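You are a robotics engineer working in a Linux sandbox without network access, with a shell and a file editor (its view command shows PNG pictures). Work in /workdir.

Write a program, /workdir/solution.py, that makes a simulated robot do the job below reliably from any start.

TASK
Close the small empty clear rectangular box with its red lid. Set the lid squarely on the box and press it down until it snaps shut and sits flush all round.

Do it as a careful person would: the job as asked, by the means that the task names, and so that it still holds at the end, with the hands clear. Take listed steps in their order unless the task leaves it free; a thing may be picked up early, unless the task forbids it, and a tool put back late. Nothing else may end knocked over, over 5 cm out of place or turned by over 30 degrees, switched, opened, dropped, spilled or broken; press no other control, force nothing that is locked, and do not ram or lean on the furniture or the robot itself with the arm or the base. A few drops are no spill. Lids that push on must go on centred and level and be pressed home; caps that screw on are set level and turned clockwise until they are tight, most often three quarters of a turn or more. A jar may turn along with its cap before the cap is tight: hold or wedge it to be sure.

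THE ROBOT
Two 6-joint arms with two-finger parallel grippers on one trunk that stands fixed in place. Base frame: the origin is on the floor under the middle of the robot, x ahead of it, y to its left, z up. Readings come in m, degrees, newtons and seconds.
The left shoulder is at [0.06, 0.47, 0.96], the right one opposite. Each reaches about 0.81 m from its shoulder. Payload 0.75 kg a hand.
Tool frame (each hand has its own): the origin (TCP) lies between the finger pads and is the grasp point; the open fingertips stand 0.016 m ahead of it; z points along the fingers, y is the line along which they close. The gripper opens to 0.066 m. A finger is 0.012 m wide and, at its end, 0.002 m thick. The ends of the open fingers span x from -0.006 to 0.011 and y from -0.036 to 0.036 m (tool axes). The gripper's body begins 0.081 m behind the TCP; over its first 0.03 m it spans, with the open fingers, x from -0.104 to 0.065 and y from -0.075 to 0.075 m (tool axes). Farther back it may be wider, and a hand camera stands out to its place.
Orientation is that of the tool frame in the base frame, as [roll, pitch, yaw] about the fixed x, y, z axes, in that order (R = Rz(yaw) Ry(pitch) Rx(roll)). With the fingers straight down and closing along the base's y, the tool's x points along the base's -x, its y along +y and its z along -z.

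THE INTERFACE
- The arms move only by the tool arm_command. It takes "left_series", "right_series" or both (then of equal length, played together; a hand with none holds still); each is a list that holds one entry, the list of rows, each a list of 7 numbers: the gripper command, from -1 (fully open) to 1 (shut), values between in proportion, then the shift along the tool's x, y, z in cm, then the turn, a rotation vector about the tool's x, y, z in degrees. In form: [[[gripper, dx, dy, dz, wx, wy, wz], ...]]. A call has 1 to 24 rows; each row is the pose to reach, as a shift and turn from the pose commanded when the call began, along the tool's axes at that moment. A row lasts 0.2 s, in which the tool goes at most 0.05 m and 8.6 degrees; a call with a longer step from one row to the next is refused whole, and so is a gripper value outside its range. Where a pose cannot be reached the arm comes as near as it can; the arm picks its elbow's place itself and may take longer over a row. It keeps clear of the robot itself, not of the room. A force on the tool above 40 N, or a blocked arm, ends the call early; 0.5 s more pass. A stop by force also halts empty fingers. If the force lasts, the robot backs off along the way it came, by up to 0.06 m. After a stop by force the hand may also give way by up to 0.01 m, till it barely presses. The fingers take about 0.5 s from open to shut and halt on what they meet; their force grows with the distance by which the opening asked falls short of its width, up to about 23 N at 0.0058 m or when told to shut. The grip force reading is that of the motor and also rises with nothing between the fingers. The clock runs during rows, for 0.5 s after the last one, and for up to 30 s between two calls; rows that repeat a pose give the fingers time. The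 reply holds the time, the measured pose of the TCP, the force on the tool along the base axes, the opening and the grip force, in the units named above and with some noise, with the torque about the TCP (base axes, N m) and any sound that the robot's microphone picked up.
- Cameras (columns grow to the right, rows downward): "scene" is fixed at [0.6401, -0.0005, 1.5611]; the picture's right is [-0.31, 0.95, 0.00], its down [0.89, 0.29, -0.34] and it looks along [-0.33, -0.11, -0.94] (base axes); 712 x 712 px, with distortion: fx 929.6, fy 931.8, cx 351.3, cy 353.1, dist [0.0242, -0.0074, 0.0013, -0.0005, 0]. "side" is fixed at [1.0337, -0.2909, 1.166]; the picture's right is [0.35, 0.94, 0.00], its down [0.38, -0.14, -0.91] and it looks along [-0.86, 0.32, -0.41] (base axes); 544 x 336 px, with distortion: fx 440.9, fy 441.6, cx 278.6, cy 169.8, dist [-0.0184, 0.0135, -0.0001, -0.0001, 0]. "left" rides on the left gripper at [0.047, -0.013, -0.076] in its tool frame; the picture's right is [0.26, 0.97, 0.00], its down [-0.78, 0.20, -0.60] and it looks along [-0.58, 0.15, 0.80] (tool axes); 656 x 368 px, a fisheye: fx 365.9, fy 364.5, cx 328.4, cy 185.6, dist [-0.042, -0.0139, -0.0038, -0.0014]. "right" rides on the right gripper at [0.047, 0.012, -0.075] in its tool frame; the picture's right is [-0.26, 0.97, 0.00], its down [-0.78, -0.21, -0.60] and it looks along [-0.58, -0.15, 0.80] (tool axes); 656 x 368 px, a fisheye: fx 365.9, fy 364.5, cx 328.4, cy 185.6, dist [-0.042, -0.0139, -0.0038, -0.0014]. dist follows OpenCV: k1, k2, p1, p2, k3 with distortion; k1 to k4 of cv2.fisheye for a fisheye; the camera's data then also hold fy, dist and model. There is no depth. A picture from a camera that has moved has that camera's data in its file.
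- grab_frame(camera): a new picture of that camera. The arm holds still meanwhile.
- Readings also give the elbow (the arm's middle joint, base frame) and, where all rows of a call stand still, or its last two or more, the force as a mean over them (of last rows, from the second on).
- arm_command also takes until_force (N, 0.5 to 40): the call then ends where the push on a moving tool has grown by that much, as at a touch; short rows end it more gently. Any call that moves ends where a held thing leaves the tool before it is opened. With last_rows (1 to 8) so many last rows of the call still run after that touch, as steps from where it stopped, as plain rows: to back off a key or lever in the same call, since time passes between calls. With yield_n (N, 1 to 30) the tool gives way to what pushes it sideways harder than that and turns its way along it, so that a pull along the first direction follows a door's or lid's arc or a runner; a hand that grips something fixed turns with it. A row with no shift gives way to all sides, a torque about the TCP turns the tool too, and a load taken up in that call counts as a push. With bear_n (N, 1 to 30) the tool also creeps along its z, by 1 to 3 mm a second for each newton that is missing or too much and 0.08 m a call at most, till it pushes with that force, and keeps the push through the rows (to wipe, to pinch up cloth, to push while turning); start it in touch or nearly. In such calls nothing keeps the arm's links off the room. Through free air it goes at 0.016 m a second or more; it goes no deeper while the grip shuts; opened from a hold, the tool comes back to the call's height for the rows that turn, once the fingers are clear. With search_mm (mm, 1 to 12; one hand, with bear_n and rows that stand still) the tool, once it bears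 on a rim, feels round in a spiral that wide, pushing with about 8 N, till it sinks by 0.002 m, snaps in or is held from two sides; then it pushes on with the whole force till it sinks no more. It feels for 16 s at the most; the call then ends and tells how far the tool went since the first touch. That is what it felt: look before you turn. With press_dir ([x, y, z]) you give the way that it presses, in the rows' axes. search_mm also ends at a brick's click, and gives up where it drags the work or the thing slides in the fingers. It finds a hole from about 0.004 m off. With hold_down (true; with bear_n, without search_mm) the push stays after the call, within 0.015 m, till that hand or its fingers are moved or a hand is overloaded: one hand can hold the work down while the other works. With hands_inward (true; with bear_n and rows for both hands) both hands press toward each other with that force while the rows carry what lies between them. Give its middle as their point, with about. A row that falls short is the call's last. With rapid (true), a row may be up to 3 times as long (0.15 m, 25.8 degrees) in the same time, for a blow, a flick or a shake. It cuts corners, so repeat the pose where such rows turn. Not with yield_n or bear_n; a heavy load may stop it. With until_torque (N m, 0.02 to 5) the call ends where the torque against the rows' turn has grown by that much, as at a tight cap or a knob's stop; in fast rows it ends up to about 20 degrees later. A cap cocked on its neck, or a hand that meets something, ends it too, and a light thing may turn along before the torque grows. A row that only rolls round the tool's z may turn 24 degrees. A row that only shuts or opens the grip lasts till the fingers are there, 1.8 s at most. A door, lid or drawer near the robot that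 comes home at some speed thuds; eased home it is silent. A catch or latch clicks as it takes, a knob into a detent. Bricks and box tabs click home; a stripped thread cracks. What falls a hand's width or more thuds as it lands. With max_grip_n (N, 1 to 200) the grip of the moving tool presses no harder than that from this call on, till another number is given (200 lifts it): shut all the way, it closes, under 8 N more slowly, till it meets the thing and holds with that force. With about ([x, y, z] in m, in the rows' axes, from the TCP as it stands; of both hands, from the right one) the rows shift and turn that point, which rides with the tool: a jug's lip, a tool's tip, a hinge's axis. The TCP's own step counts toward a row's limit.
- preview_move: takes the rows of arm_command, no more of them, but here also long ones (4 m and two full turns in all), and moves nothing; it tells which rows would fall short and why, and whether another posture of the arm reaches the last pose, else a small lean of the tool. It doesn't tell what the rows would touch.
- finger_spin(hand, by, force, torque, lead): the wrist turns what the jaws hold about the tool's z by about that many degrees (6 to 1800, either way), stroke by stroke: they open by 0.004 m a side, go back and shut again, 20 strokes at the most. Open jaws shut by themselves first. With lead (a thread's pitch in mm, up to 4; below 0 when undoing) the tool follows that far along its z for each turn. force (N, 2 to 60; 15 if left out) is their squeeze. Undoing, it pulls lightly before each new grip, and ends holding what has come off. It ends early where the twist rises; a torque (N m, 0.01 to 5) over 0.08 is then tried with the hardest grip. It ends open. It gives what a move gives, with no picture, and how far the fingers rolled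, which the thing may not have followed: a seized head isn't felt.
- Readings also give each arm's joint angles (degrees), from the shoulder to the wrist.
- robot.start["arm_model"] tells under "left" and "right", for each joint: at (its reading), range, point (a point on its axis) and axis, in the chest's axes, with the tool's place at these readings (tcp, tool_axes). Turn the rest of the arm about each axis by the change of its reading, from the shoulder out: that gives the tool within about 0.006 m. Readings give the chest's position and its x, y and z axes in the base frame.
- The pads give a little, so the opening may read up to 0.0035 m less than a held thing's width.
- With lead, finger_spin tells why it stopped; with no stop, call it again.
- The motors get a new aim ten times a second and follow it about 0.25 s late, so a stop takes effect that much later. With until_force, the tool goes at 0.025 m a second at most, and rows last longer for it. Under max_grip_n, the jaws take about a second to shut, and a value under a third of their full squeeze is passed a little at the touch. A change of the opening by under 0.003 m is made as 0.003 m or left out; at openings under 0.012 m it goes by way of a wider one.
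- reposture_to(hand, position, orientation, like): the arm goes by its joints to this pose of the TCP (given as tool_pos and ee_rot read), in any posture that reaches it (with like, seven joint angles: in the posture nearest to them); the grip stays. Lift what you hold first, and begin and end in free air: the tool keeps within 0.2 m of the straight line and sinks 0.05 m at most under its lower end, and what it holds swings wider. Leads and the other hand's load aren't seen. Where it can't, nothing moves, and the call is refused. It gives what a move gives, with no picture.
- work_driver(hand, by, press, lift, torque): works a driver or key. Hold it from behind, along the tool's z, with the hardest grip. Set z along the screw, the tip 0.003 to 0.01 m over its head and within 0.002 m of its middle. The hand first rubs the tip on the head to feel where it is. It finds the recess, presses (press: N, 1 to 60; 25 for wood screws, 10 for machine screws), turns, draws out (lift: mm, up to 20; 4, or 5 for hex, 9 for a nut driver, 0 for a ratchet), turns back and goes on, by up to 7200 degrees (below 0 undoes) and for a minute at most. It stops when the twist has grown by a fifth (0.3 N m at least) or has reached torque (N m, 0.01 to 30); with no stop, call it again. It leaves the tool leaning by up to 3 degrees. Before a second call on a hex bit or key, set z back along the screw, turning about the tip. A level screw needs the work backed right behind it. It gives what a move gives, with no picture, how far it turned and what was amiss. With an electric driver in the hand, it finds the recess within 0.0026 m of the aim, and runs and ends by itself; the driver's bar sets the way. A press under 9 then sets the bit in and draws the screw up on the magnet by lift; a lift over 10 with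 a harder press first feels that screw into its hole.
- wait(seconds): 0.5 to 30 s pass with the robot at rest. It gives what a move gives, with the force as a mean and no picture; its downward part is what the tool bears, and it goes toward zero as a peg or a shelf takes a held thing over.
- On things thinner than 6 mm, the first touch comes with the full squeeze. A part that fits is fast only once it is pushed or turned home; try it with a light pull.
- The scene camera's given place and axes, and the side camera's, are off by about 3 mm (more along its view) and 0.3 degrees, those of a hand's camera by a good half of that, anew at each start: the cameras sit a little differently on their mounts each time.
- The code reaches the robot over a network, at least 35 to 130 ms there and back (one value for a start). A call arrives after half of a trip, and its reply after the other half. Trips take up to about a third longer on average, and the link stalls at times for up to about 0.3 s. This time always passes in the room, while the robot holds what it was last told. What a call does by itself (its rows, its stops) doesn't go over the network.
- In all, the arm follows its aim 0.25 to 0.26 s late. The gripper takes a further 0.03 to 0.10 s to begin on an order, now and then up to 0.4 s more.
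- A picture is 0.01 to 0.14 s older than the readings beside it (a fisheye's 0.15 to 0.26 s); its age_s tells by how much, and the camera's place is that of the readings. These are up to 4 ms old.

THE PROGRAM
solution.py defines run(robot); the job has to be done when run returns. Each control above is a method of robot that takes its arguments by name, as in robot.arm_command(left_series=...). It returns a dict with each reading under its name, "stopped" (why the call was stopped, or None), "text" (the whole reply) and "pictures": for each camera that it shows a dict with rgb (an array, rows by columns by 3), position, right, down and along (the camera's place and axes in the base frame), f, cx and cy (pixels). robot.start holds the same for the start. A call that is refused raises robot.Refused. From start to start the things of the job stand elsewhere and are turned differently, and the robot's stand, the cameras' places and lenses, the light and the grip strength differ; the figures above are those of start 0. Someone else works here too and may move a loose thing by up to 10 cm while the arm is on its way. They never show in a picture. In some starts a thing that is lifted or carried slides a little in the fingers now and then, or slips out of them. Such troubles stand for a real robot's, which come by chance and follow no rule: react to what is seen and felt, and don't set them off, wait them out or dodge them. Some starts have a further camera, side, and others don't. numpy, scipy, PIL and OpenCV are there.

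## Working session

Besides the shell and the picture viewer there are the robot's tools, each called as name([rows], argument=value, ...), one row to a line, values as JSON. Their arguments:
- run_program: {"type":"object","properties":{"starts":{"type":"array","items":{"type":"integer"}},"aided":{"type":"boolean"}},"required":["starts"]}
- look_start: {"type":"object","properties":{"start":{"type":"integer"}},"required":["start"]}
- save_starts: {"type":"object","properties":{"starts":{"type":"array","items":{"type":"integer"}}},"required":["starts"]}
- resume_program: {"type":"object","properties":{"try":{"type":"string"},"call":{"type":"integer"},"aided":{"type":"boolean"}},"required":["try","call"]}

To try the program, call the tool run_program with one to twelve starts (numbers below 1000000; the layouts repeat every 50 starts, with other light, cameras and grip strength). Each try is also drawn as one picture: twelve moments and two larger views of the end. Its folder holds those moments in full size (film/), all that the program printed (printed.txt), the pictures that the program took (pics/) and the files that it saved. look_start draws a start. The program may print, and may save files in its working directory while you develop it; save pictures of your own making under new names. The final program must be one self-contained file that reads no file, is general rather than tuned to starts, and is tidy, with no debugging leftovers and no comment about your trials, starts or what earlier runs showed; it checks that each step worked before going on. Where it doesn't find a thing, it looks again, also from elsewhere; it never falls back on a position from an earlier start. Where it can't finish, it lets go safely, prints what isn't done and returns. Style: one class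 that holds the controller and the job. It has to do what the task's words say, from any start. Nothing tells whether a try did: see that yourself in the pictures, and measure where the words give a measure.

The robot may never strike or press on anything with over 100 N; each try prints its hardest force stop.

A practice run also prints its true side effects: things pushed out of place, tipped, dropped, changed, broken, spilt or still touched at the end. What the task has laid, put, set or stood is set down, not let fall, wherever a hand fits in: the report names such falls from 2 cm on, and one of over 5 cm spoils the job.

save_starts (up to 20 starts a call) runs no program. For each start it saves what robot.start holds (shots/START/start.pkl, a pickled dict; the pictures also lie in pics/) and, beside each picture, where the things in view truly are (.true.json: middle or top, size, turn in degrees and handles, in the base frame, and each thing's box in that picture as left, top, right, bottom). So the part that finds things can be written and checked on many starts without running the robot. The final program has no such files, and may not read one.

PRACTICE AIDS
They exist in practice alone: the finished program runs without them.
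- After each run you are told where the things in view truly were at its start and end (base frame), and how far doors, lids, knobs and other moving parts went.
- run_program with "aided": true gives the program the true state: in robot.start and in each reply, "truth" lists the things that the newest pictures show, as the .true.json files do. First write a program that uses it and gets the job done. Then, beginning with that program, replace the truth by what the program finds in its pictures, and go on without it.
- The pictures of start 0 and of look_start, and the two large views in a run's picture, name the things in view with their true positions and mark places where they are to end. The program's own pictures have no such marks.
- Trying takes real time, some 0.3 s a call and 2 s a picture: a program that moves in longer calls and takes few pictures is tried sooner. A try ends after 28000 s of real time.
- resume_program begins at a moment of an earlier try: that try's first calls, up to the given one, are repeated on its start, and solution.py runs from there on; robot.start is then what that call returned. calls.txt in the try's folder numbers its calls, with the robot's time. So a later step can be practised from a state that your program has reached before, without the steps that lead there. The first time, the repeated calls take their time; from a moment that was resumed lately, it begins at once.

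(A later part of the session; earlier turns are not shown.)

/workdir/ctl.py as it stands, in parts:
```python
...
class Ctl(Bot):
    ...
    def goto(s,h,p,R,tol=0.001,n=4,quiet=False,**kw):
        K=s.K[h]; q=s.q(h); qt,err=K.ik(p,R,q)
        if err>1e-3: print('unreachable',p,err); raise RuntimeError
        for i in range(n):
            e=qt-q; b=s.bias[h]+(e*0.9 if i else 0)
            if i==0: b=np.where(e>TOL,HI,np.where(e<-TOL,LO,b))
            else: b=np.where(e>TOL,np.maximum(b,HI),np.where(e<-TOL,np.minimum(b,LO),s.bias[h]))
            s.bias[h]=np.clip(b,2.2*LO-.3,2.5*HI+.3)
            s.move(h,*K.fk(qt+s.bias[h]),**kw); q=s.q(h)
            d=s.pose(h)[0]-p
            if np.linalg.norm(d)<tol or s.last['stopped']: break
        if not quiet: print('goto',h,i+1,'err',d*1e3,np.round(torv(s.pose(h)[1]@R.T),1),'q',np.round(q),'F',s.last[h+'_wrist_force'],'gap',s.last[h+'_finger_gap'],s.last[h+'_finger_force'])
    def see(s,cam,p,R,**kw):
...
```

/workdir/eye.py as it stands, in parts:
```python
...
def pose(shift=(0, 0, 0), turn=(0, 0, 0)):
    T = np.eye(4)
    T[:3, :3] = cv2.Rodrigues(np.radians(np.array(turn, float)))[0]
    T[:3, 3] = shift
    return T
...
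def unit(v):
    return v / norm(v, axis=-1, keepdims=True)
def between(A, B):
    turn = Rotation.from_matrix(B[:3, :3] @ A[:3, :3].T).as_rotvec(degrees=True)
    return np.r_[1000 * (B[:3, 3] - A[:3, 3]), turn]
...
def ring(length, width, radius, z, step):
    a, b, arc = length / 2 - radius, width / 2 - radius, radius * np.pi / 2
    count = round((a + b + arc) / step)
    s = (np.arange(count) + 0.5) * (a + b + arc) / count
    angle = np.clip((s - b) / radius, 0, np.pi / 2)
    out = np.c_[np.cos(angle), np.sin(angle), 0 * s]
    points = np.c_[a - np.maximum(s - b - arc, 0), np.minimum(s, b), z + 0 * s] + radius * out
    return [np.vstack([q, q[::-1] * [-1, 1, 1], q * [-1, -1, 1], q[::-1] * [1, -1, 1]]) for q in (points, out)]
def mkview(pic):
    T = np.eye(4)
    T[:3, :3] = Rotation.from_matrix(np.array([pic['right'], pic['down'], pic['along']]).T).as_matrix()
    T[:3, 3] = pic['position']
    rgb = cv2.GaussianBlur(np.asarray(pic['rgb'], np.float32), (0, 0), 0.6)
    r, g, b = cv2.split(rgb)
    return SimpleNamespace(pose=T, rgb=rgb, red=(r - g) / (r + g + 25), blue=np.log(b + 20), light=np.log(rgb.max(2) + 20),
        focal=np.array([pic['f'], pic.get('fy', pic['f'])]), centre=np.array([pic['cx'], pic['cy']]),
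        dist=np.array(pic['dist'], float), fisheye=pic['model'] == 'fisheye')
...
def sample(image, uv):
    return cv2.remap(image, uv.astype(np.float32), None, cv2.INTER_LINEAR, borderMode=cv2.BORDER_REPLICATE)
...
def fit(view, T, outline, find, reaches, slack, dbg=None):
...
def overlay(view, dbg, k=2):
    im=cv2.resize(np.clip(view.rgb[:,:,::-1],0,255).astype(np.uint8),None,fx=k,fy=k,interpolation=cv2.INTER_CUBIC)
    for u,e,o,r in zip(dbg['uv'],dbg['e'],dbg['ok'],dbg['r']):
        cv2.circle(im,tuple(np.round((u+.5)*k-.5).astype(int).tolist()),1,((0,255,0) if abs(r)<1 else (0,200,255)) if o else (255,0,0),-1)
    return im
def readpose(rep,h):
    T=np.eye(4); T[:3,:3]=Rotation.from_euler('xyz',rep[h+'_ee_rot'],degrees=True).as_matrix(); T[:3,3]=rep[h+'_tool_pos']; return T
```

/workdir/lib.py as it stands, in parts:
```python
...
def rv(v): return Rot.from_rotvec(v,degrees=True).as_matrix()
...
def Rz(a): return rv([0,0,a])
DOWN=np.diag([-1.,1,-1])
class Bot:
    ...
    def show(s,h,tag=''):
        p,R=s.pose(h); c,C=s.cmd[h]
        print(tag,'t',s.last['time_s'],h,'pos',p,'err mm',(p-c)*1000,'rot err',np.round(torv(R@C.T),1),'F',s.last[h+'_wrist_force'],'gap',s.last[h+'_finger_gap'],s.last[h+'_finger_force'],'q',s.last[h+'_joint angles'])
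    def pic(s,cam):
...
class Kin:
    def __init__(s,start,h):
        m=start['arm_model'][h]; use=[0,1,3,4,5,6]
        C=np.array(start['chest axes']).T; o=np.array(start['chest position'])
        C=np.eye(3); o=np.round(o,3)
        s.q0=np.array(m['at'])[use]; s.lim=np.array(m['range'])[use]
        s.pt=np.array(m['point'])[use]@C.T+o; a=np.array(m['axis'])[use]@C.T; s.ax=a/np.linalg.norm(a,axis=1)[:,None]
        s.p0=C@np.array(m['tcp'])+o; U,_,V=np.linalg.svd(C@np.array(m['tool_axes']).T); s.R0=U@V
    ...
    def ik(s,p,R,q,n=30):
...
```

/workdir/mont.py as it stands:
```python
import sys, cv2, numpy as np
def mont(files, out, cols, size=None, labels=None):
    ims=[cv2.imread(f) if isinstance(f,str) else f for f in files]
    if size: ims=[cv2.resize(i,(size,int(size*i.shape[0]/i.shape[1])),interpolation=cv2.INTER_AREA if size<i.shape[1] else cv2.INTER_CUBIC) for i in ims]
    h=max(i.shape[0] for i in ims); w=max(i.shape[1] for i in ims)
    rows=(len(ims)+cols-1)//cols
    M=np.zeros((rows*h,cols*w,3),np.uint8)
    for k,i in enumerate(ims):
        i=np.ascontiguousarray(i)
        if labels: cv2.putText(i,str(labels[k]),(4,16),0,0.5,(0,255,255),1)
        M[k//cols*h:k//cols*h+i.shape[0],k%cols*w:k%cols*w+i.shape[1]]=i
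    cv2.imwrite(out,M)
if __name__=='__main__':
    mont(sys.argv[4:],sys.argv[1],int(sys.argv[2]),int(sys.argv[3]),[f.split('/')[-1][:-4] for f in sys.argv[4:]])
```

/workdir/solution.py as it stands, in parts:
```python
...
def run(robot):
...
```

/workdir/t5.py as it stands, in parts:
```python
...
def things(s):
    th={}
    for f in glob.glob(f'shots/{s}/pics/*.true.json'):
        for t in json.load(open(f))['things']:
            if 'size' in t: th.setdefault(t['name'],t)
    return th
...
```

View /workdir/v/a.png

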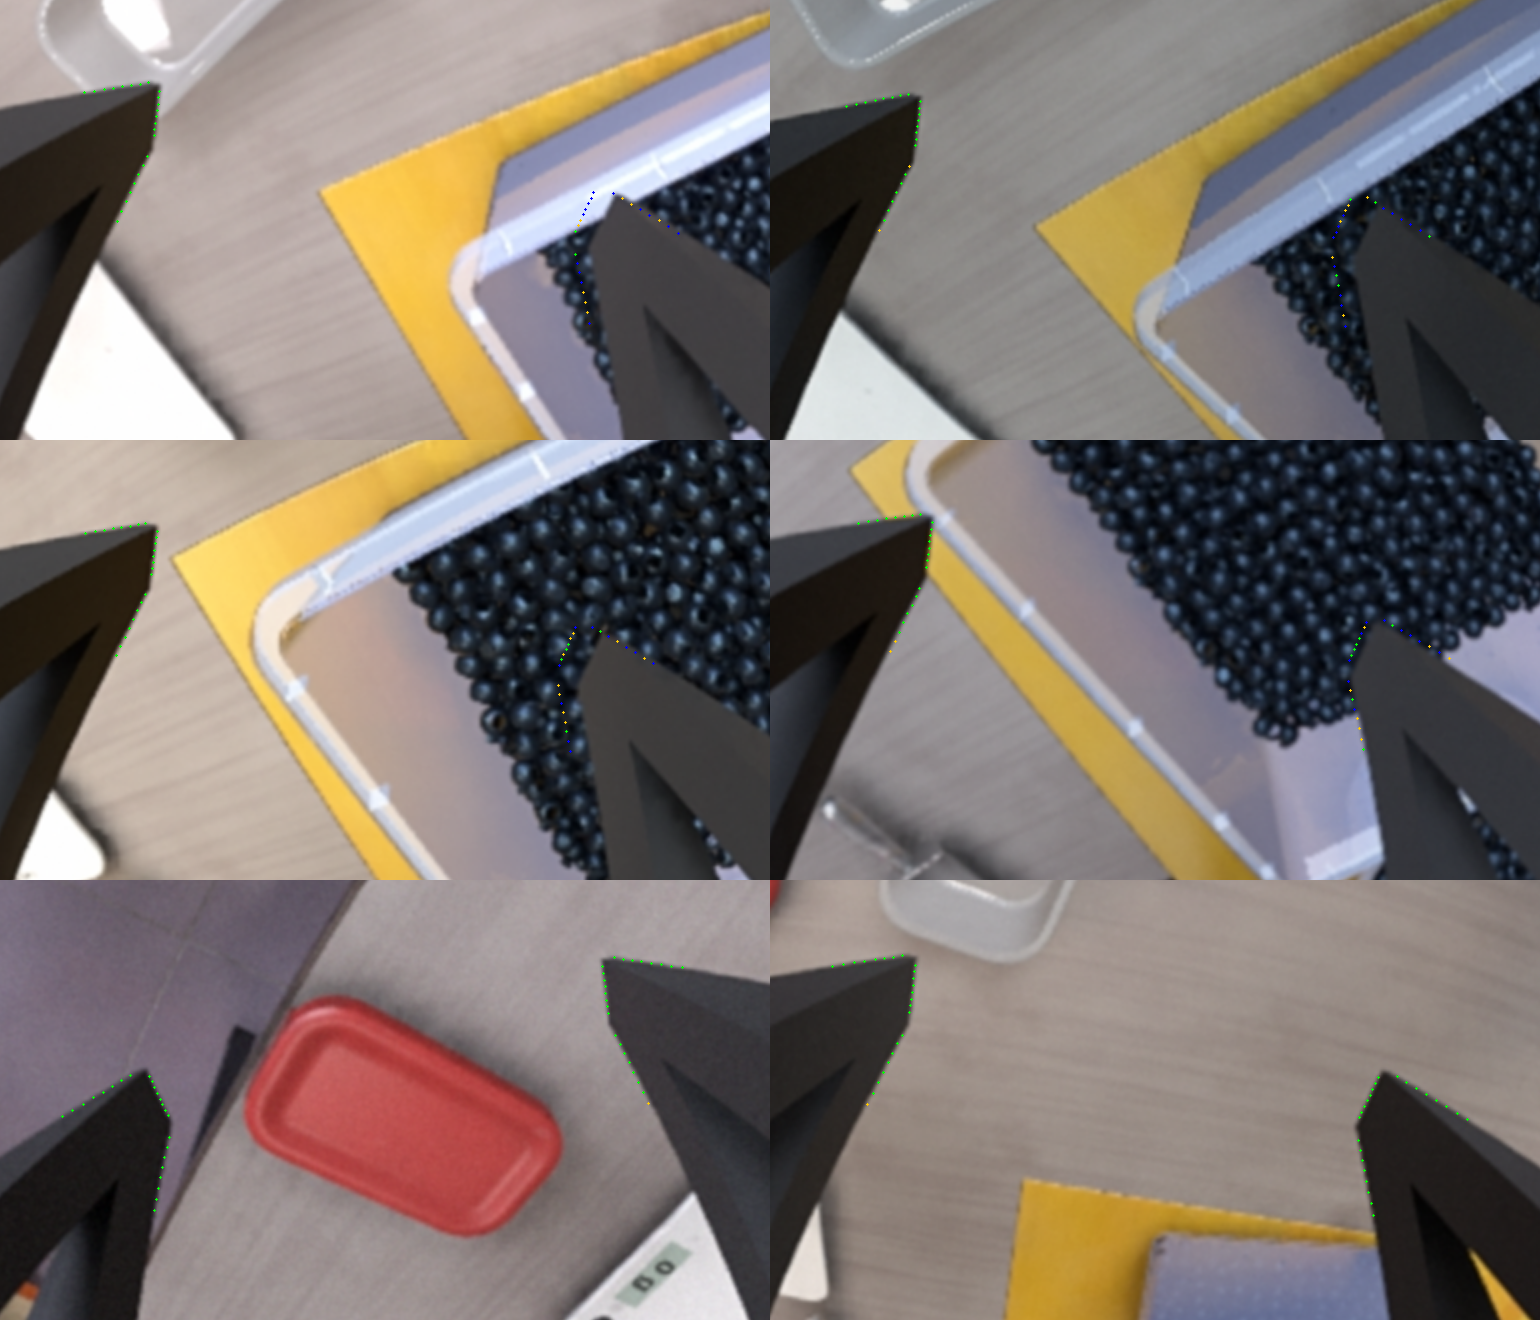

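```bash
cd /workdir; sed -i "s/^FG=.*/FG=dict(xf=-0.0013,xr=0.009,z=0.016,y=0.033,t=0.0,sf=0.18,sr=0.235,k=0.32)/" eye.py; cat >> eye.py <<'E'

def lid_parts():
    body = []
    for a in np.radians([0, 30, 60, 90]):
        inset = 0.0035 * (1 - np.cos(a))
        for z in [0.0131 + 0.0039 * np.sin(a)] + [0] * int(a == 0):
            body.append(ring(0.170 - 2 * inset, 0.098 - 2 * inset, 0.030 - inset, z, 0.004)[0])
    tab = np.array([[x, y, z] for x in (0.083, 0.085) for y in (-0.025, 0.025) for z in (-0.010, 0.012)])
    return [np.vstack(body), tab, tab * [-1, 1, 1]]
PARTS=lid_parts()
def lid_outline(eye):
    eye = eye[:3]
    ahead = -unit(eye); right = unit(np.cross(ahead, [0.3, 0.5, 0.81])); axes = np.c_[right, np.cross(ahead, right)]
    flat = lambda P: (P - eye) @ axes / ((P - eye) @ ahead)[:, None]
    hulls = [ConvexHull(flat(part)) for part in PARTS]
    points, normals = [], []
    for part, hull, step in zip(PARTS, hulls, (0.004, 0.002, 0.002)):
        a, b = part[hull.vertices], part[np.roll(hull.vertices, -1)]
        length = norm(np.cross(b - a, unit(a - eye)), axis=1); run = np.r_[0, np.cumsum(length)]
        s = np.arange(step / 2, run[-1], step); i = np.searchsorted(run, s) - 1
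        p = a[i] + (b - a)[i] * ((s - run[i]) / length[i])[:, None]
        n = unit(np.cross((b - a)[i], p - eye))
        n *= np.sign(np.sum(n * (p - part.mean(0)), 1))[:, None]
        free = np.all([(flat(p + n * 0.0005) @ o.equations[:, :2].T + o.equations[:, 2]).max(1) > 0 for o in hulls], 0)
        points.append(p[free]); normals.append(n[free])
    return np.vstack(points), np.vstack(normals)
def find_red(view, uv, across, scale, reach):
    s = np.arange(-reach, reach + 0.1, 0.5)
    at = lambda image, t: sample(image, uv[:, None] + across[:, None] * t[..., None])
    red = lambda d: at(view.red, s + d)
    score = (red(-2) - red(2)) * (red(-3) > 0.13) * (red(3) < 0.16) * (1 - 0.3 * abs(s) / reach)
    offset = s[score.argmax(1)]; found = score.max(1) > 0.06
    colours = at(view.rgb, offset[:, None] + np.arange(-3, 3.1, 0.5))
    inner, outer = colours[:, :2].mean(1, keepdims=True), colours[:, -2:].mean(1, keepdims=True)
    cover = np.sum((colours - outer) * (inner - outer), 2) / (np.sum((inner - outer) ** 2, 2) + 1e-6)
    offset += (np.clip(cover, -0.1, 1.1).sum(1) - 6.5) / 2
    if found.any():
        found &= outer.max((1, 2)) > 0.4 * np.median(inner[found, 0, 0])
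    return offset, found
E
cat > t10.py <<'E'
from eye import *; import pickle, time
from t5 import things
from mont import mont
out=[];ims=[]
for s in range(30):
    d=pickle.load(open(f'shots/{s}/start.pkl','rb')); v=mkview(d['pictures']['scene']); th=things(s)
    L=pose([*th['lid']['centre'][:2],0.73],[0,0,th['lid']['yaw']]); B=pose([*th['sample box']['centre'][:2],0.72],[0,0,th['sample box']['yaw']])
    t0=time.time(); fl=fit(v,L,lid_outline,find_red,(15,8,5,3,3),(20,20,20,.3,.3,10)); t1=time.time()
    fl6=fit(v,fl.pose,lid_outline,find_red,(3,3),(20,20,20,10,10,10))
    g={}; fb=fit(v,B,rim_outline,find_bead,(12,8,5,3,3),(20,20,20,.3,.3,10),g)
    el,eb=between(L,fl.pose),between(B,fb.pose)
    print(s,f'{v.pose[2,3]:.2f} lid {fl.share:.2f}',el[:3].round(1),'tilt',between(L,fl6.pose)[3:5].round(1),f'box {fb.share:.2f}',eb[[0,1,2,5]].round(1),'diff',(eb-el)[:3].round(1),np.round(np.median(abs(g['r'])),2),round(t1-t0,2))
    if fl.share>0.8: out.append(eb-el)
    u=g['uv'].mean(0).astype(int)*3; ims.append(overlay(v,g,3)[max(0,u[1]-320):u[1]+320,max(0,u[0]-320):u[0]+320])
print(np.mean(out,0),np.std(out,0))
mont([ims[i] for i in (1,8,11,16,21,28)],'v/a.png',3)
E
python3 t10.py
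```

```text
0 1.56 lid 0.89 [-4.4  2.7 -6.9] tilt [-1.7  3. ] box 0.73 [-3.4  4.9 -2.7 -0.2] diff [1.  2.2 4.1] 0.25 0.01
1 1.59 lid 0.91 [ 3.  -0.6  2. ] tilt [-0.2  0.5] box 0.59 [ 1.4 -0.1  2.8  0.2] diff [-1.6  0.5  0.8] 0.19 0.01
2 1.62 lid 0.81 [ 2.8 -4.6  4.5] tilt [-0.3  1.2] box 0.89 [ 3.3 -3.5  3.1  0.2] diff [ 0.5  1.1 -1.5] 0.09 0.01
3 1.57 lid 0.67 [-0.8 -4.1 -3.3] tilt [ 0.2 -1.4] box 1.00 [-0.4 -3.9 -5.6 -0.4] diff [ 0.4  0.3 -2.3] 0.08 0.01
4 1.56 lid 0.71 [ 8.2 -1.7 -2.3] tilt [-0.  -1.5] box 1.00 [ 6.1 -1.3 -1.7  0.1] diff [-2.2  0.4  0.6] 0.07 0.01
5 1.60 lid 1.00 [2.5 2.9 2.5] tilt [-0.7 -0.5] box 1.00 [1.6 3.3 2.1 0.5] diff [-0.9  0.4 -0.3] 0.06 0.01
6 1.61 lid 0.81 [-0.5  3.2 -3.3] tilt [-0.2 -2.7] box 1.00 [-1.3  3.2 -1.5 -0. ] diff [-0.8  0.   1.7] 0.1 0.01
7 1.62 lid 0.91 [ 5.1 -3.4 -1.7] tilt [-0.8 -0.7] box 0.70 [ 3.5 -1.3  4.8 -0.2] diff [-1.6  2.2  6.6] 0.11 0.01
8 1.91 lid 0.58 [-5.1 -4.1  1.5] tilt [ 0.1 -0.7] box 0.66 [-7.5 -2.5  3.3 -0.3] diff [-2.4  1.6  1.8] 0.16 0.01
9 1.95 lid 0.46 [  1.9  -2.7 -13.3] tilt [-0.5  0.2] box 0.92 [-2.6 -0.2 -4.5 -0. ] diff [-4.5  2.5  8.8] 0.07 0.01
10 1.62 lid 0.81 [-1.9  0.8 -6.1] tilt [ 0.7 -1.4] box 0.94 [-5.1  3.  -2.5  0.5] diff [-3.2  2.2  3.6] 0.12 0.01
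11 1.63 lid 1.00 [1.4 0.7 4.6] tilt [-0.1  0.6] box 0.86 [ 0.8  3.   0.8 -0.3] diff [-0.6  2.3 -3.8] 0.27 0.01
12 1.61 lid 0.93 [ 2.  -1.1 -2.5] tilt [ 0.1 -1.2] box 1.00 [-0.2  0.1 -1.9  0.6] diff [-2.2  1.3  0.5] 0.09 0.01
13 1.88 lid 0.91 [ 3.4 -0.2 -1.7] tilt [-1.4  1.5] box 0.93 [ 4.2 -1.1  1.6 -0.1] diff [ 0.8 -0.9  3.3] 0.12 0.01
14 1.92 lid 0.62 [-6.3  3.2 -6.9] tilt [1.7 3.9] box 0.93 [-4.9  3.7 -3.3 -0.3] diff [1.3 0.4 3.7] 0.15 0.01
15 1.58 lid 0.98 [-1.5 -4.8 -6.9] tilt [-0.5 -0.5] box 0.81 [-3.1 -3.7 -5.7  0.6] diff [-1.6  1.1  1.2] 0.11 0.01
16 1.55 lid 0.96 [ 0.2 -0.8  0.8] tilt [ 0.3 -0.3] box 0.78 [-0.  -0.6  1.  -0.4] diff [-0.2  0.2  0.2] 0.16 0.01
17 1.59 lid 0.80 [-4.1 -3.5 -4. ] tilt [ 2.2 -2.5] box 0.79 [-4.2 -0.5 -0.1 -0.8] diff [-0.1  3.   4. ] 0.26 0.01
18 1.59 lid 0.63 [ 0.4  1.3 -5. ] tilt [ 1.2 -0.7] box 0.94 [ 0.7  2.5 -7.2  0.3] diff [ 0.3  1.2 -2.1] 0.15 0.01
19 1.61 lid 0.95 [-5.4 -3.4 -4.9] tilt [-1.   0.3] box 1.00 [-3.1 -1.1 -3.  -0.1] diff [2.3 2.3 1.8] 0.16 0.01
20 1.91 lid 1.00 [-10.5  -3.   -3.1] tilt [-1.8 -0.7] box 0.99 [-10.3  -4.1   1.6  -0.3] diff [ 0.2 -1.1  4.8] 0.09 0.01
21 1.56 lid 0.87 [-2.7 -0.8 -1.2] tilt [ 0.  -0.2] box 0.81 [-4.  -0.5 -0.2 -0.2] diff [-1.4  0.3  1. ] 0.13 0.01
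22 1.59 lid 0.77 [-0.3 -0.5  0.7] tilt [-1.4  1.1] box 1.00 [-0.2  1.7  1.   0.3] diff [0.1 2.2 0.3] 0.08 0.01
23 1.86 lid 0.87 [-7.4  0.9 -4.2] tilt [-1.8 -1.6] box 0.86 [-6.9  0.2 -0.9  0.5] diff [ 0.5 -0.7  3.3] 0.26 0.01
24 1.61 lid 0.76 [0.5 0.3 0. ] tilt [1.5 0.3] box 1.00 [-0.7  1.2  3.2 -0. ] diff [-1.2  0.9  3.1] 0.06 0.01
25 1.65 lid 0.51 [-0.7 -4.2 -6.1] tilt [ 7.  -0.1] box 0.82 [-1.7 -2.7 -4.4  0.2] diff [-1.   1.5  1.7] 0.14 0.01
26 1.61 lid 0.89 [ 4.6  1.6 -1.3] tilt [ 0.4 -0.8] box 0.96 [ 4.   3.2 -0.5 -0.5] diff [-0.5  1.5  0.9] 0.06 0.01
27 1.63 lid 0.98 [-3.8 -4.4  4.1] tilt [3.2 1.7] box 0.95 [-2.5 -2.6 -1.3 -0.1] diff [ 1.3  1.8 -5.4] 0.06 0.01
28 1.60 lid 0.57 [-0.2 -1.   4.4] tilt [ 2.  -0.1] box 0.66 [-1.9 -0.4  5.2  0.3] diff [-1.6  0.6  0.8] 0.12 0.01
29 1.59 lid 0.98 [ 6.   2.7 -1.3] tilt [-0.2 -0.9] box 0.79 [ 2.6  2.  -3.2  0.8] diff [-3.5 -0.7 -1.9] 0.16 0.01
[-0.5752  0.9513  1.2379  0.0535  0.0713  0.0317] [1.4363 1.2023 2.8526 0.1331 0.1567 0.3867]
```

View /workdir/v/a.png

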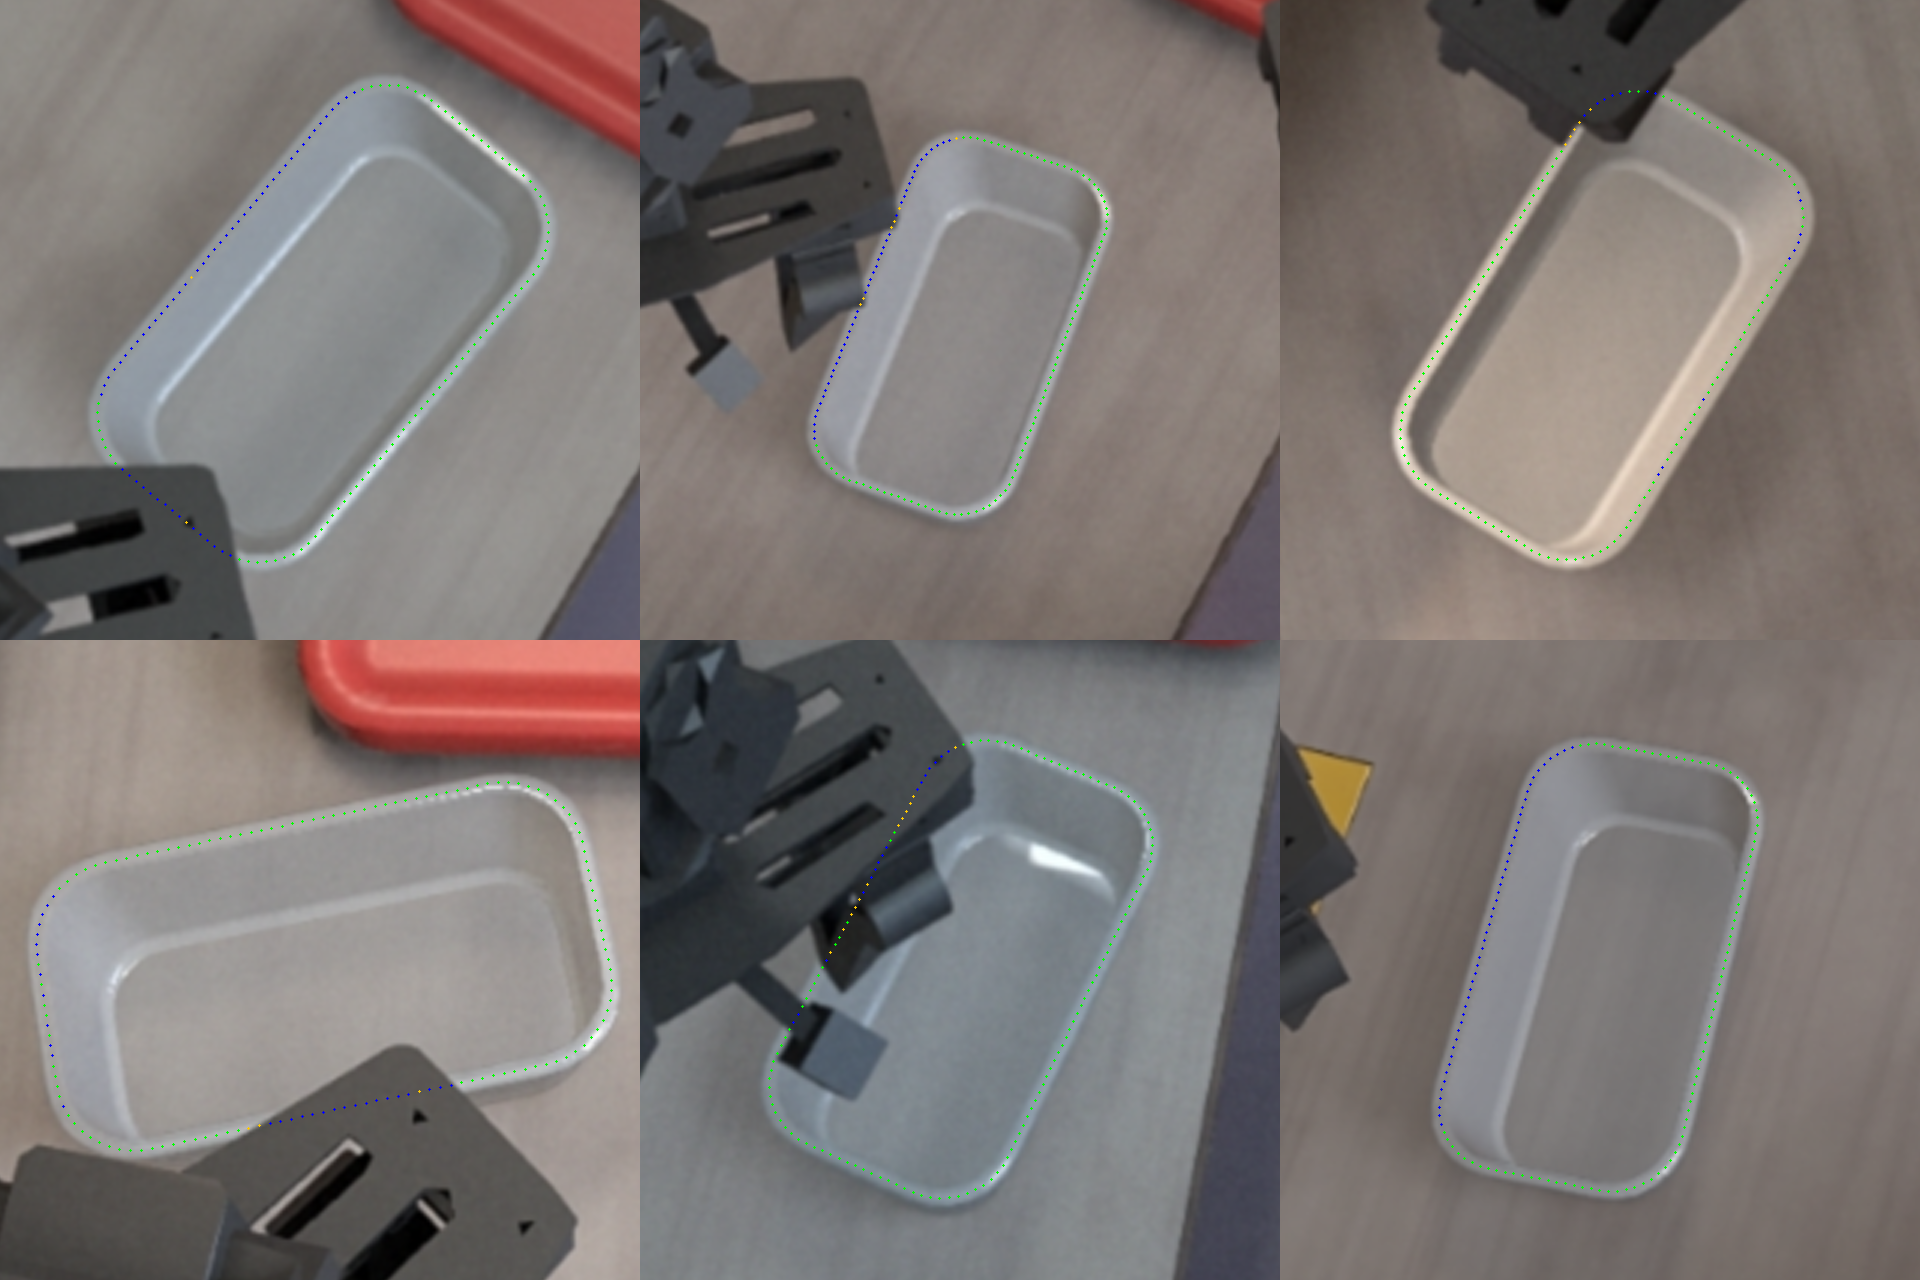

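```bash
cd /workdir; cat > t11.py <<'E'
from lib import *; from t5 import things
def solve(K,h,p,R):
    w=p-R[:,2]*0.2; sh=np.array([0.06,0.47*(1 if h=='left' else -1)]); az=np.degrees(np.arctan2(*(w[:2]-sh)[::-1]))
    yaw=np.degrees(np.arctan2(-R[1,0],-R[0,0]))
    q,e=K.ik(p,R,[az,20,90,0,60,(az-yaw+180)%360-180],60)
    if abs(q[3])>90: q[3]-=180*np.sign(q[3]); q[4]*=-1; q[5]-=180*np.sign(q[5])
    return q,e
for s in range(30):
    th=things(s); d=pickle.load(open(f'shots/{s}/start.pkl','rb')); K={h:Kin(d,h) for h in ('left','right')}
    L=np.r_[th['lid']['centre'][:2],0]; ly=(th['lid']['yaw']+180+90)%180-90; B=np.r_[th['sample box']['centre'][:2],0]; by=th['sample box']['yaw']
    out=f'{s:2d} pick '
    for pitch in (20,28,36):
        Q=Rz(ly); q,e=solve(K['right'],'right',L+Q@[-0.091,0,0.738],Q@rv([0,-pitch,0])@DOWN); out+=f'({q[2]:3.0f} {q[3]:3.0f} {q[4]:3.0f})'
    for h in ('right','left'):
        out+=' '+h[0]
        for e in (0,180):
            Q=Rz(by+e); q,er=solve(K[h],h,B+Q@[-0.091,0,0.785],Q@rv([0,-28,0])@DOWN); out+=f'({q[2]:3.0f} {q[3]:3.0f} {q[4]:3.0f} {q[5]:4.0f})' if er<1e-3 else '(       --       )'
    print(out)
print(d['arm_model']['right'])
E
python3 t11.py
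```

```text
 0 pick ( 91  16  28)( 97  37  18)(102  81  14) r(       --       )(       --       ) l( 77  18  32  -34)(       --       )
 1 pick (108  20  18)(114  63  10)(119 -56 -15) r( 56  29  73 -107)(       --       ) l(       --       )( 94   1  20   -1)
 2 pick (123  28   9)(128 -54  -8)(132 -26 -20) r(       --       )( 85 -21  28   38) l(       --       )( 45 -28  81  109)
 3 pick (108  20  18)(114  63  10)(118 -56 -14) r(       --       )(       --       ) l(109 -46  27   82)(       --       )
 4 pick (108  20  18)(114  63  10)(119 -56 -14) r( 89 -27  29   50)(       --       ) l( 52 -28  77  109)(       --       )
 5 pick (111  15  15)(117  71   6)(122 -34 -14) r( 53 -28  77  111)(       --       ) l( 98 -36  27   65)(       --       )
 6 pick (108  20  18)(114  63  10)(119 -56 -14) r(       --       )(       --       ) l(       --       )(111  -3  12    4)
 7 pick (110 -36  33)(112 -51  35)(113 -63  40) r(       --       )( 91  17  24  -28) l(       --       )( 40 -18  97  141)
 8 pick (108  20  18)(114  63  10)(119 -56 -14) r(       --       )(       --       ) l(113 -42  17   63)(       --       )
 9 pick (111  15  15)(117  71   6)(122 -34 -14) r( 80   8  28  -14)(       --       ) l( 58 -20  87  138)(       --       )
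10 pick (111  15  15)(117  72   6)(122 -34 -14) r(       --       )( 70  25  39  -51) l(129  57  30 -115)(       --       )
11 pick ( 99   9  22)(105  30  10)(110 -56  -8) r(       --       )( 76  28  39  -59) l(126  57  28 -108)(       --       )
12 pick ( 99   9  22)(105  30  10)(110 -56  -8) r(       --       )( 84  35  43  -82) l(118  52  21  -84)(       --       )
13 pick ( 99   9  22)(105  30  10)(110 -56  -8) r(       --       )( 99 -28  22   46) l(       --       )( 44 -26  85  116)
14 pick (110 -36  33)(112 -51  35)(113 -63  40) r( 30 -28  83   97)(       --       ) l(118 -50  33  105)(       --       )
15 pick (108  20  18)(114  63  10)(119 -56 -14) r(       --       )(       --       ) l(       --       )(116 -48  18   74)
16 pick (108  20  18)(114  63  10)(119 -56 -14) r(101  27  20  -43)(       --       ) l(       --       )(       --       )
17 pick (108  20  18)(114  63  10)(119 -56 -15) r( 39  29  74  -89)(       --       ) l(       --       )(131  59   3  -64)
18 pick (111  15  15)(117  72   6)(122 -33 -14) r(       --       )(       --       ) l(       --       )(124 -59  15   83)
19 pick ( 95  13  24)(102  36  14)(107 -81 -11) r(       --       )(       --       ) l(       --       )(119 -42  12   56)
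20 pick (108  20  18)(114  63  10)(119 -56 -15) r(       --       )( 30 -28  76   83) l(       --       )(112 -46  37  104)
21 pick (108  20  18)(114  63  10)(119 -56 -15) r(       --       )( 77  33  60 -106) l(105   3  15   -4)(       --       )
22 pick ( 99   9  22)(105  30  10)(110 -56  -8) r(       --       )(       --       ) l(       --       )(118 -53  24   91)
23 pick (108  20  18)(114  63  10)(119 -56 -15) r( 85  -5  25    8)(       --       ) l(       --       )(       --       )
24 pick ( 95  13  25)(102  36  14)(107 -82 -11) r( 90   2  22   -3)(       --       ) l(       --       )(       --       )
25 pick (110 -36  33)(112 -51  35)(113 -63  40) r( 86 -31  34   61)(       --       ) l( 80 -29  68  122)(       --       )
26 pick ( 95  13  24)(102  36  14)(107 -82 -11) r(       --       )( 76 -33  49   83) l(       --       )( 87 -36  53  103)
27 pick ( 99   9  22)(105  29  10)(110 -56  -8) r(       --       )( 53  30  70  -97) l(127 -30   4   34)(       --       )
28 pick ( 99   9  22)(105  30  10)(110 -56  -8) r(       --       )(       --       ) l(138 -57  -3   51)(       --       )
29 pick (108  20  18)(114  63  10)(118 -56 -14) r(       --       )( 72  32  50  -81) l(126  62  16  -90)(       --       )
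{'at': [41.28, 10.36, 0.0, 85.16, 0.06, 85.13, 41.2], 'range': [[-175.0, 175.0], [-104.0, 70.0], [0.0, 0.0], [2.0, 178.0], [-175.0, 175.0], [-105.0, 126.0], [-175.0, 175.0]], 'point': [[0.06, -0.47, -0.048], [0.06, -0.47, 0.0], [0.06, -0.47, 0.0], [0.1446, -0.3958, 0.2844], [0.2942, -0.2644, 0.2651], [0.369, -0.1988, 0.2555], [0.368, -0.1995, 0.1508]], 'axis': [[0.0, 0.0, 1.0], [-0.6597, 0.7515, 0.0], [0.0, 0.0, 0.0], [-0.6597, 0.7515, 0.0], [0.748, 0.6567, -0.0963], [-0.6596, 0.7516, 0.0011], [-0.0093, -0.0066, -0.9999]], 'slides': [False, False, False, False, False, False, False], 'tcp': [0.3672, -0.2001, 0.0558], 'tool_axes': [[-1.0, -0.0005, 0.0085], [-0.0005, 1.0, -0.0066], [-0.0085, -0.0066, -0.9999]]}
```

```bash
cd /workdir; cat > core.py <<'E'
"""Close the clear box with its red lid.

The lid is wider than the gripper opens, so it is pinched by the edges of one of its end tabs.
Poses are 4 x 4 matrices in metres; small differences between poses are in mm and degrees.
"""
import itertools
from types import SimpleNamespace

import cv2
import numpy as np
from numpy.linalg import inv, norm
from scipy.spatial import ConvexHull
from scipy.spatial.transform import Rotation


def pose(shift=(0, 0, 0), turn=(0, 0, 0)):
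    """The pose with this origin and this rotation vector."""
    matrix = np.eye(4)
    matrix[:3, :3] = cv2.Rodrigues(np.radians(np.array(turn, float)))[0]
    matrix[:3, 3] = shift
    return matrix


def apply(matrix, points):
    return np.asarray(points) @ matrix[:3, :3].T + matrix[:3, 3]


def unit(vectors):
    return vectors / norm(vectors, axis=-1, keepdims=True)


def between(start, end):
    """The shift and the turn, in the outer frame's axes, that lead from one pose to another."""
    turn = Rotation.from_matrix(end[:3, :3] @ start[:3, :3].T).as_rotvec(degrees=True)
    return np.r_[1000 * (end[:3, 3] - start[:3, 3]), turn]


def moved(start, step):
    """The pose that such a shift and turn lead to."""
    return pose(start[:3, 3] + np.asarray(step[:3]) / 1000, step[3:]) @ pose(-start[:3, 3]) @ start


def raised(start, height):
    return pose((0, 0, height)) @ start


def tilt(matrix):
    return np.degrees(np.arccos(np.clip(matrix[2, 2], -1, 1)))


def ring(length, width, radius, height, spacing):
    """Points round a level rounded rectangle, and their outward directions."""
    a, b, arc = length / 2 - radius, width / 2 - radius, radius * np.pi / 2
    count = round((a + b + arc) / spacing)
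    run = (np.arange(count) + 0.5) * (a + b + arc) / count
    angle = np.clip((run - b) / radius, 0, np.pi / 2)
    out = np.c_[np.cos(angle), np.sin(angle), np.zeros(count)]
    points = np.c_[a - np.maximum(run - b - arc, 0), np.minimum(run, b), np.full(count, height)]
    return [np.vstack([q, q[::-1] * [-1, 1, 1], q * [-1, -1, 1], q[::-1] * [1, -1, 1]])
            for q in (points + radius * out, out)]


class BoxCloser:
    # The lid's frame lies in the middle of its skirt's lower edge, x along its length.
    LID = (0.170, 0.098, 0.030)
    LID_HEIGHT, LID_FLOOR, TAB_DROP, TAB_WIDTH = 0.017, 0.013, 0.010, 0.050
    # The box's frame is that of a lid lying loose in its seat. The rim is a round bead.
    RIM, RIM_HEIGHT, BEAD = (0.157, 0.085, 0.0235), 0.0065, 0.0025
    SEAT_HEIGHT = 0.052
    CARRY = 0.055

    # The corners of a fingertip in the tool's frame, and the tool with its fingers down.
    TIP_FRONT, TIP_REAR = np.array([-0.0013, 0, 0.016]), np.array([0.009, 0, 0.016])
    OPEN, AJAR, SHUT = -1.0, -0.85, 1.0
    DOWN, ABOUT_FACE = pose(turn=(0, 180, 0)), pose(turn=(0, 0, 180))
    PITCHES = (20, 26, 34)
    SAFE_HEIGHT = 0.26

    def __init__(self, robot):
        self.robot, self.reading = robot, robot.start
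        self.arms = [self.make_arm(name) for name in ("right", "left")]
        self.lid_parts = self.make_lid()
        self.table = self.box = self.lid = self.spot = self.holder = None
        self.snapped = False

    # ---- Arms ----

    def make_arm(self, name):
        model, used = self.reading["arm_model"][name], [0, 1, 3, 4, 5, 6]
        chest = np.array(self.reading["chest position"])
        home = pose(chest + model["tcp"], Rotation.from_matrix(np.transpose(model["tool_axes"])).as_rotvec(degrees=True))
        arm = SimpleNamespace(
            name=name, used=used, home=home, zero=np.array(model["at"])[used], limits=np.array(model["range"])[used],
            points=np.array(model["point"])[used] + chest, axes=unit(np.array(model["axis"])[used]),
            lag=np.array([[-0.15, -1.6, -0.1, 0, -0.5, 0], [0.15, 0.7, 0.5, 0, -0.1, 0]]), way=np.zeros(6, int),
            bias=np.eye(4), mount=None, grip=self.OPEN, held=None)
        arm.aim = self.read_pose(arm)
        return arm

    def read_pose(self, arm):
        turn = Rotation.from_euler("xyz", self.reading[arm.name + "_ee_rot"], degrees=True)
        return pose(self.reading[arm.name + "_tool_pos"], turn.as_rotvec(degrees=True))

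    def tool(self, arm):
        """Where the tool is: its reading, put right by what the cameras have shown."""
        return self.read_pose(arm) @ arm.bias

    def joints(self, arm):
        angles = np.array(self.reading[arm.name + "_joint angles"])[arm.used]
        exact = self.inverse(arm, self.read_pose(arm), angles)
        return angles if exact is None else exact

    @staticmethod
    def forward(arm, angles):
        """The tool's pose at these joint angles, and its Jacobian."""
        link, axes, points = np.eye(4), [], []
        for axis, point, angle in zip(arm.axes, arm.points, angles - arm.zero):
            axes.append(link[:3, :3] @ axis)
            points.append(apply(link, point))
            turn = pose(turn=axis * angle)
            turn[:3, 3] = point - turn[:3, :3] @ point
            link = link @ turn
        tool = link @ arm.home
        return tool, np.c_[np.radians(1000 * np.cross(axes, tool[:3, 3] - points)), axes].T

    def inverse(self, arm, goal, near=None):
        """Joint angles for a pose, or None. With no posture to be near to, the wrist bends down."""
        wrist = apply(goal @ inv(arm.home), arm.points[4]) - arm.points[1]
        if norm(wrist) > 0.61:
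            return None
        angles = near
        if near is None:
            waist = np.degrees(np.arctan2(wrist[1], wrist[0]))
            heading = np.degrees(np.arctan2(-goal[1, 0], -goal[0, 0]))
            angles = np.array([waist, 20, 90, 0, 60, (waist - heading + 180) % 360 - 180])
        weights = np.array([1, 1, 1, 3, 3, 3])
        for _ in range(30):
            tool, jacobian = self.forward(arm, angles)
            error, jacobian = between(tool, goal) * weights, jacobian * weights[:, None]
            if norm(error) < 0.05:
                if near is None and angles[4] < 0:
                    angles = (angles * [1, 1, 1, 1, -1, 1] + [180, 180, 180, 0, 180, 0]) % 360 - 180
                return angles if np.all((angles > arm.limits[:, 0]) & (angles < arm.limits[:, 1])) else None
            step = np.linalg.solve(jacobian.T @ jacobian + 0.01 * np.eye(6), jacobian.T @ error)
            angles = angles + step * min(1, 25 / abs(step).max())
        return None

    def send(self, arm, aims, **options):
        """Command a series of tool poses, as they read."""
        rows = [arm.aim]
        for aim in aims:
            start, step = rows[-1], between(rows[-1], aim)
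            count = int(max(norm(step[:3]) / 45, norm(step[3:]) / 8)) + 1
            rows += [moved(start, step * (k + 1) / count) for k in range(count)]
        for first in range(1, len(rows), 24):
            part = rows[first:first + 24]
            steps = [between(np.eye(4), inv(arm.aim) @ row) / [10, 10, 10, 1, 1, 1] for row in part]
            series = {arm.name + "_series": [[[arm.grip, *step.tolist()] for step in steps]]}
            self.reading = self.robot.arm_command(**series, **options)
            self.snapped |= any(line.startswith("heard") and "snap" in line for line in self.reading["text"].splitlines())
            arm.aim = part[-1]
            if self.reading["stopped"]:
                arm.aim = self.read_pose(arm)
                raise RuntimeError(f"the {arm.name} arm was stopped: {self.reading['stopped']}")

    def follow(self, arm, postures, learn=True):
        """Pass through joint postures. Each joint is aimed past its goal by the lag that it has shown."""
        last, aims, each = self.joints(arm), [], np.arange(6)
        for posture in postures:
            moving = abs(posture - last) * len(postures) > 0.05
            arm.way = np.where(moving, posture > last, arm.way)
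            aimed, last = posture + arm.lag[arm.way, each], posture
            aims.append(self.forward(arm, aimed)[0])
        self.send(arm, aims + aims[-1:])
        if learn:
            change = np.clip(last - self.joints(arm), -1.5, 1.5)
            arm.lag[arm.way[:3], each[:3]] += (change * moving)[:3]
            arm.lag[:, 3:] = np.clip(arm.lag[:, 3:] + 0.4 * change[3:], -2, 2)

    def move(self, arm, goal, stride=20, about=np.eye(4), learn=True):
        """Move a frame that rides with the tool straight to a pose, at most stride mm a row."""
        start = self.tool(arm) @ about
        step, postures = between(start, goal), [self.joints(arm)]
        count = int(max(norm(step[:3]), 5 * norm(step[3:])) / stride) + 1
        for k in range(count):
            postures.append(self.inverse(arm, moved(start, step * (k + 1) / count) @ inv(arm.bias @ about), postures[-1]))
            if postures[-1] is None:
                raise RuntimeError(f"the {arm.name} arm cannot reach along that way")
        self.follow(arm, postures[1:], learn)

    def settle(self, arm, goal, tolerance, stride=10, about=np.eye(4), tries=5):
        """Move until the frame is within so many mm of the pose; returns what is left."""
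        for _ in range(tries):
            self.move(arm, goal, stride, about)
            error = between(self.tool(arm) @ about, goal)
            left = np.hypot(norm(error[:3]), norm(error[3:]))
            if left < tolerance:
                break
        if left > 10:
            raise RuntimeError(f"something holds the {arm.name} arm back")
        return left

    def travel(self, arm, goal):
        """Take an empty hand to a pose by way of a safe height."""
        height = 1.0 if self.table is None else self.table + self.SAFE_HEIGHT
        here = self.tool(arm)
        if here[2, 3] < height - 0.06:
            self.move(arm, raised(here, height - 0.04 - here[2, 3]), 30)
        start = self.joints(arm)
        end = self.inverse(arm, raised(goal, max(0, height - 0.04 - goal[2, 3])) @ inv(arm.bias))
        if end is None:
            raise RuntimeError(f"the {arm.name} arm cannot reach that place")
        count = int(abs(end - start).max() / 5) + 1
        self.follow(arm, np.linspace(start, end, count + 1)[1:])
        self.move(arm, goal, 25)

    def park(self, arm):
        goal = pose((0.33, 0.96 * arm.points[1, 1], 1.02)) @ self.DOWN
        if norm(between(self.tool(arm), goal)[:3]) > 40:
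            self.travel(arm, goal)

    def set_grip(self, arm, grip):
        arm.grip = grip
        self.send(arm, [arm.aim] * 5)

    def holds_tab(self, arm):
        return -0.0035 < self.reading[arm.name + "_finger_gap"] - self.TAB_WIDTH < 0.0005

    # ---- Pictures ----

    def look(self, camera):
        """A new picture; a hand's camera is placed by the corrected tool pose."""
        picture = self.robot.grab_frame(camera=camera)["pictures"][camera]
        view = self.make_view(picture)
        for arm in self.arms:
            if arm.name == camera:
                view.pose = inv(self.read_pose(arm)) @ view.pose
                if arm.mount is None and arm.grip == self.OPEN:
                    tips = self.fit(view, np.eye(4), self.finger_outline, self.dark_edges, (22, 12, 6, 3, 3), (3, 0.15))
                    arm.mount = inv(tips.pose) if tips.share > 0.8 else None
                view.pose = self.tool(arm) @ (np.eye(4) if arm.mount is None else arm.mount) @ view.pose
        return view

    @staticmethod
    def make_view(picture):
        axes = Rotation.from_matrix(np.transpose([picture["right"], picture["down"], picture["along"]]))
        rgb = cv2.GaussianBlur(np.asarray(picture["rgb"], np.float32), (0, 0), 0.6)
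        red, green, blue = cv2.split(rgb)
        return SimpleNamespace(
            pose=pose(picture["position"], axes.as_rotvec(degrees=True)), rgb=rgb,
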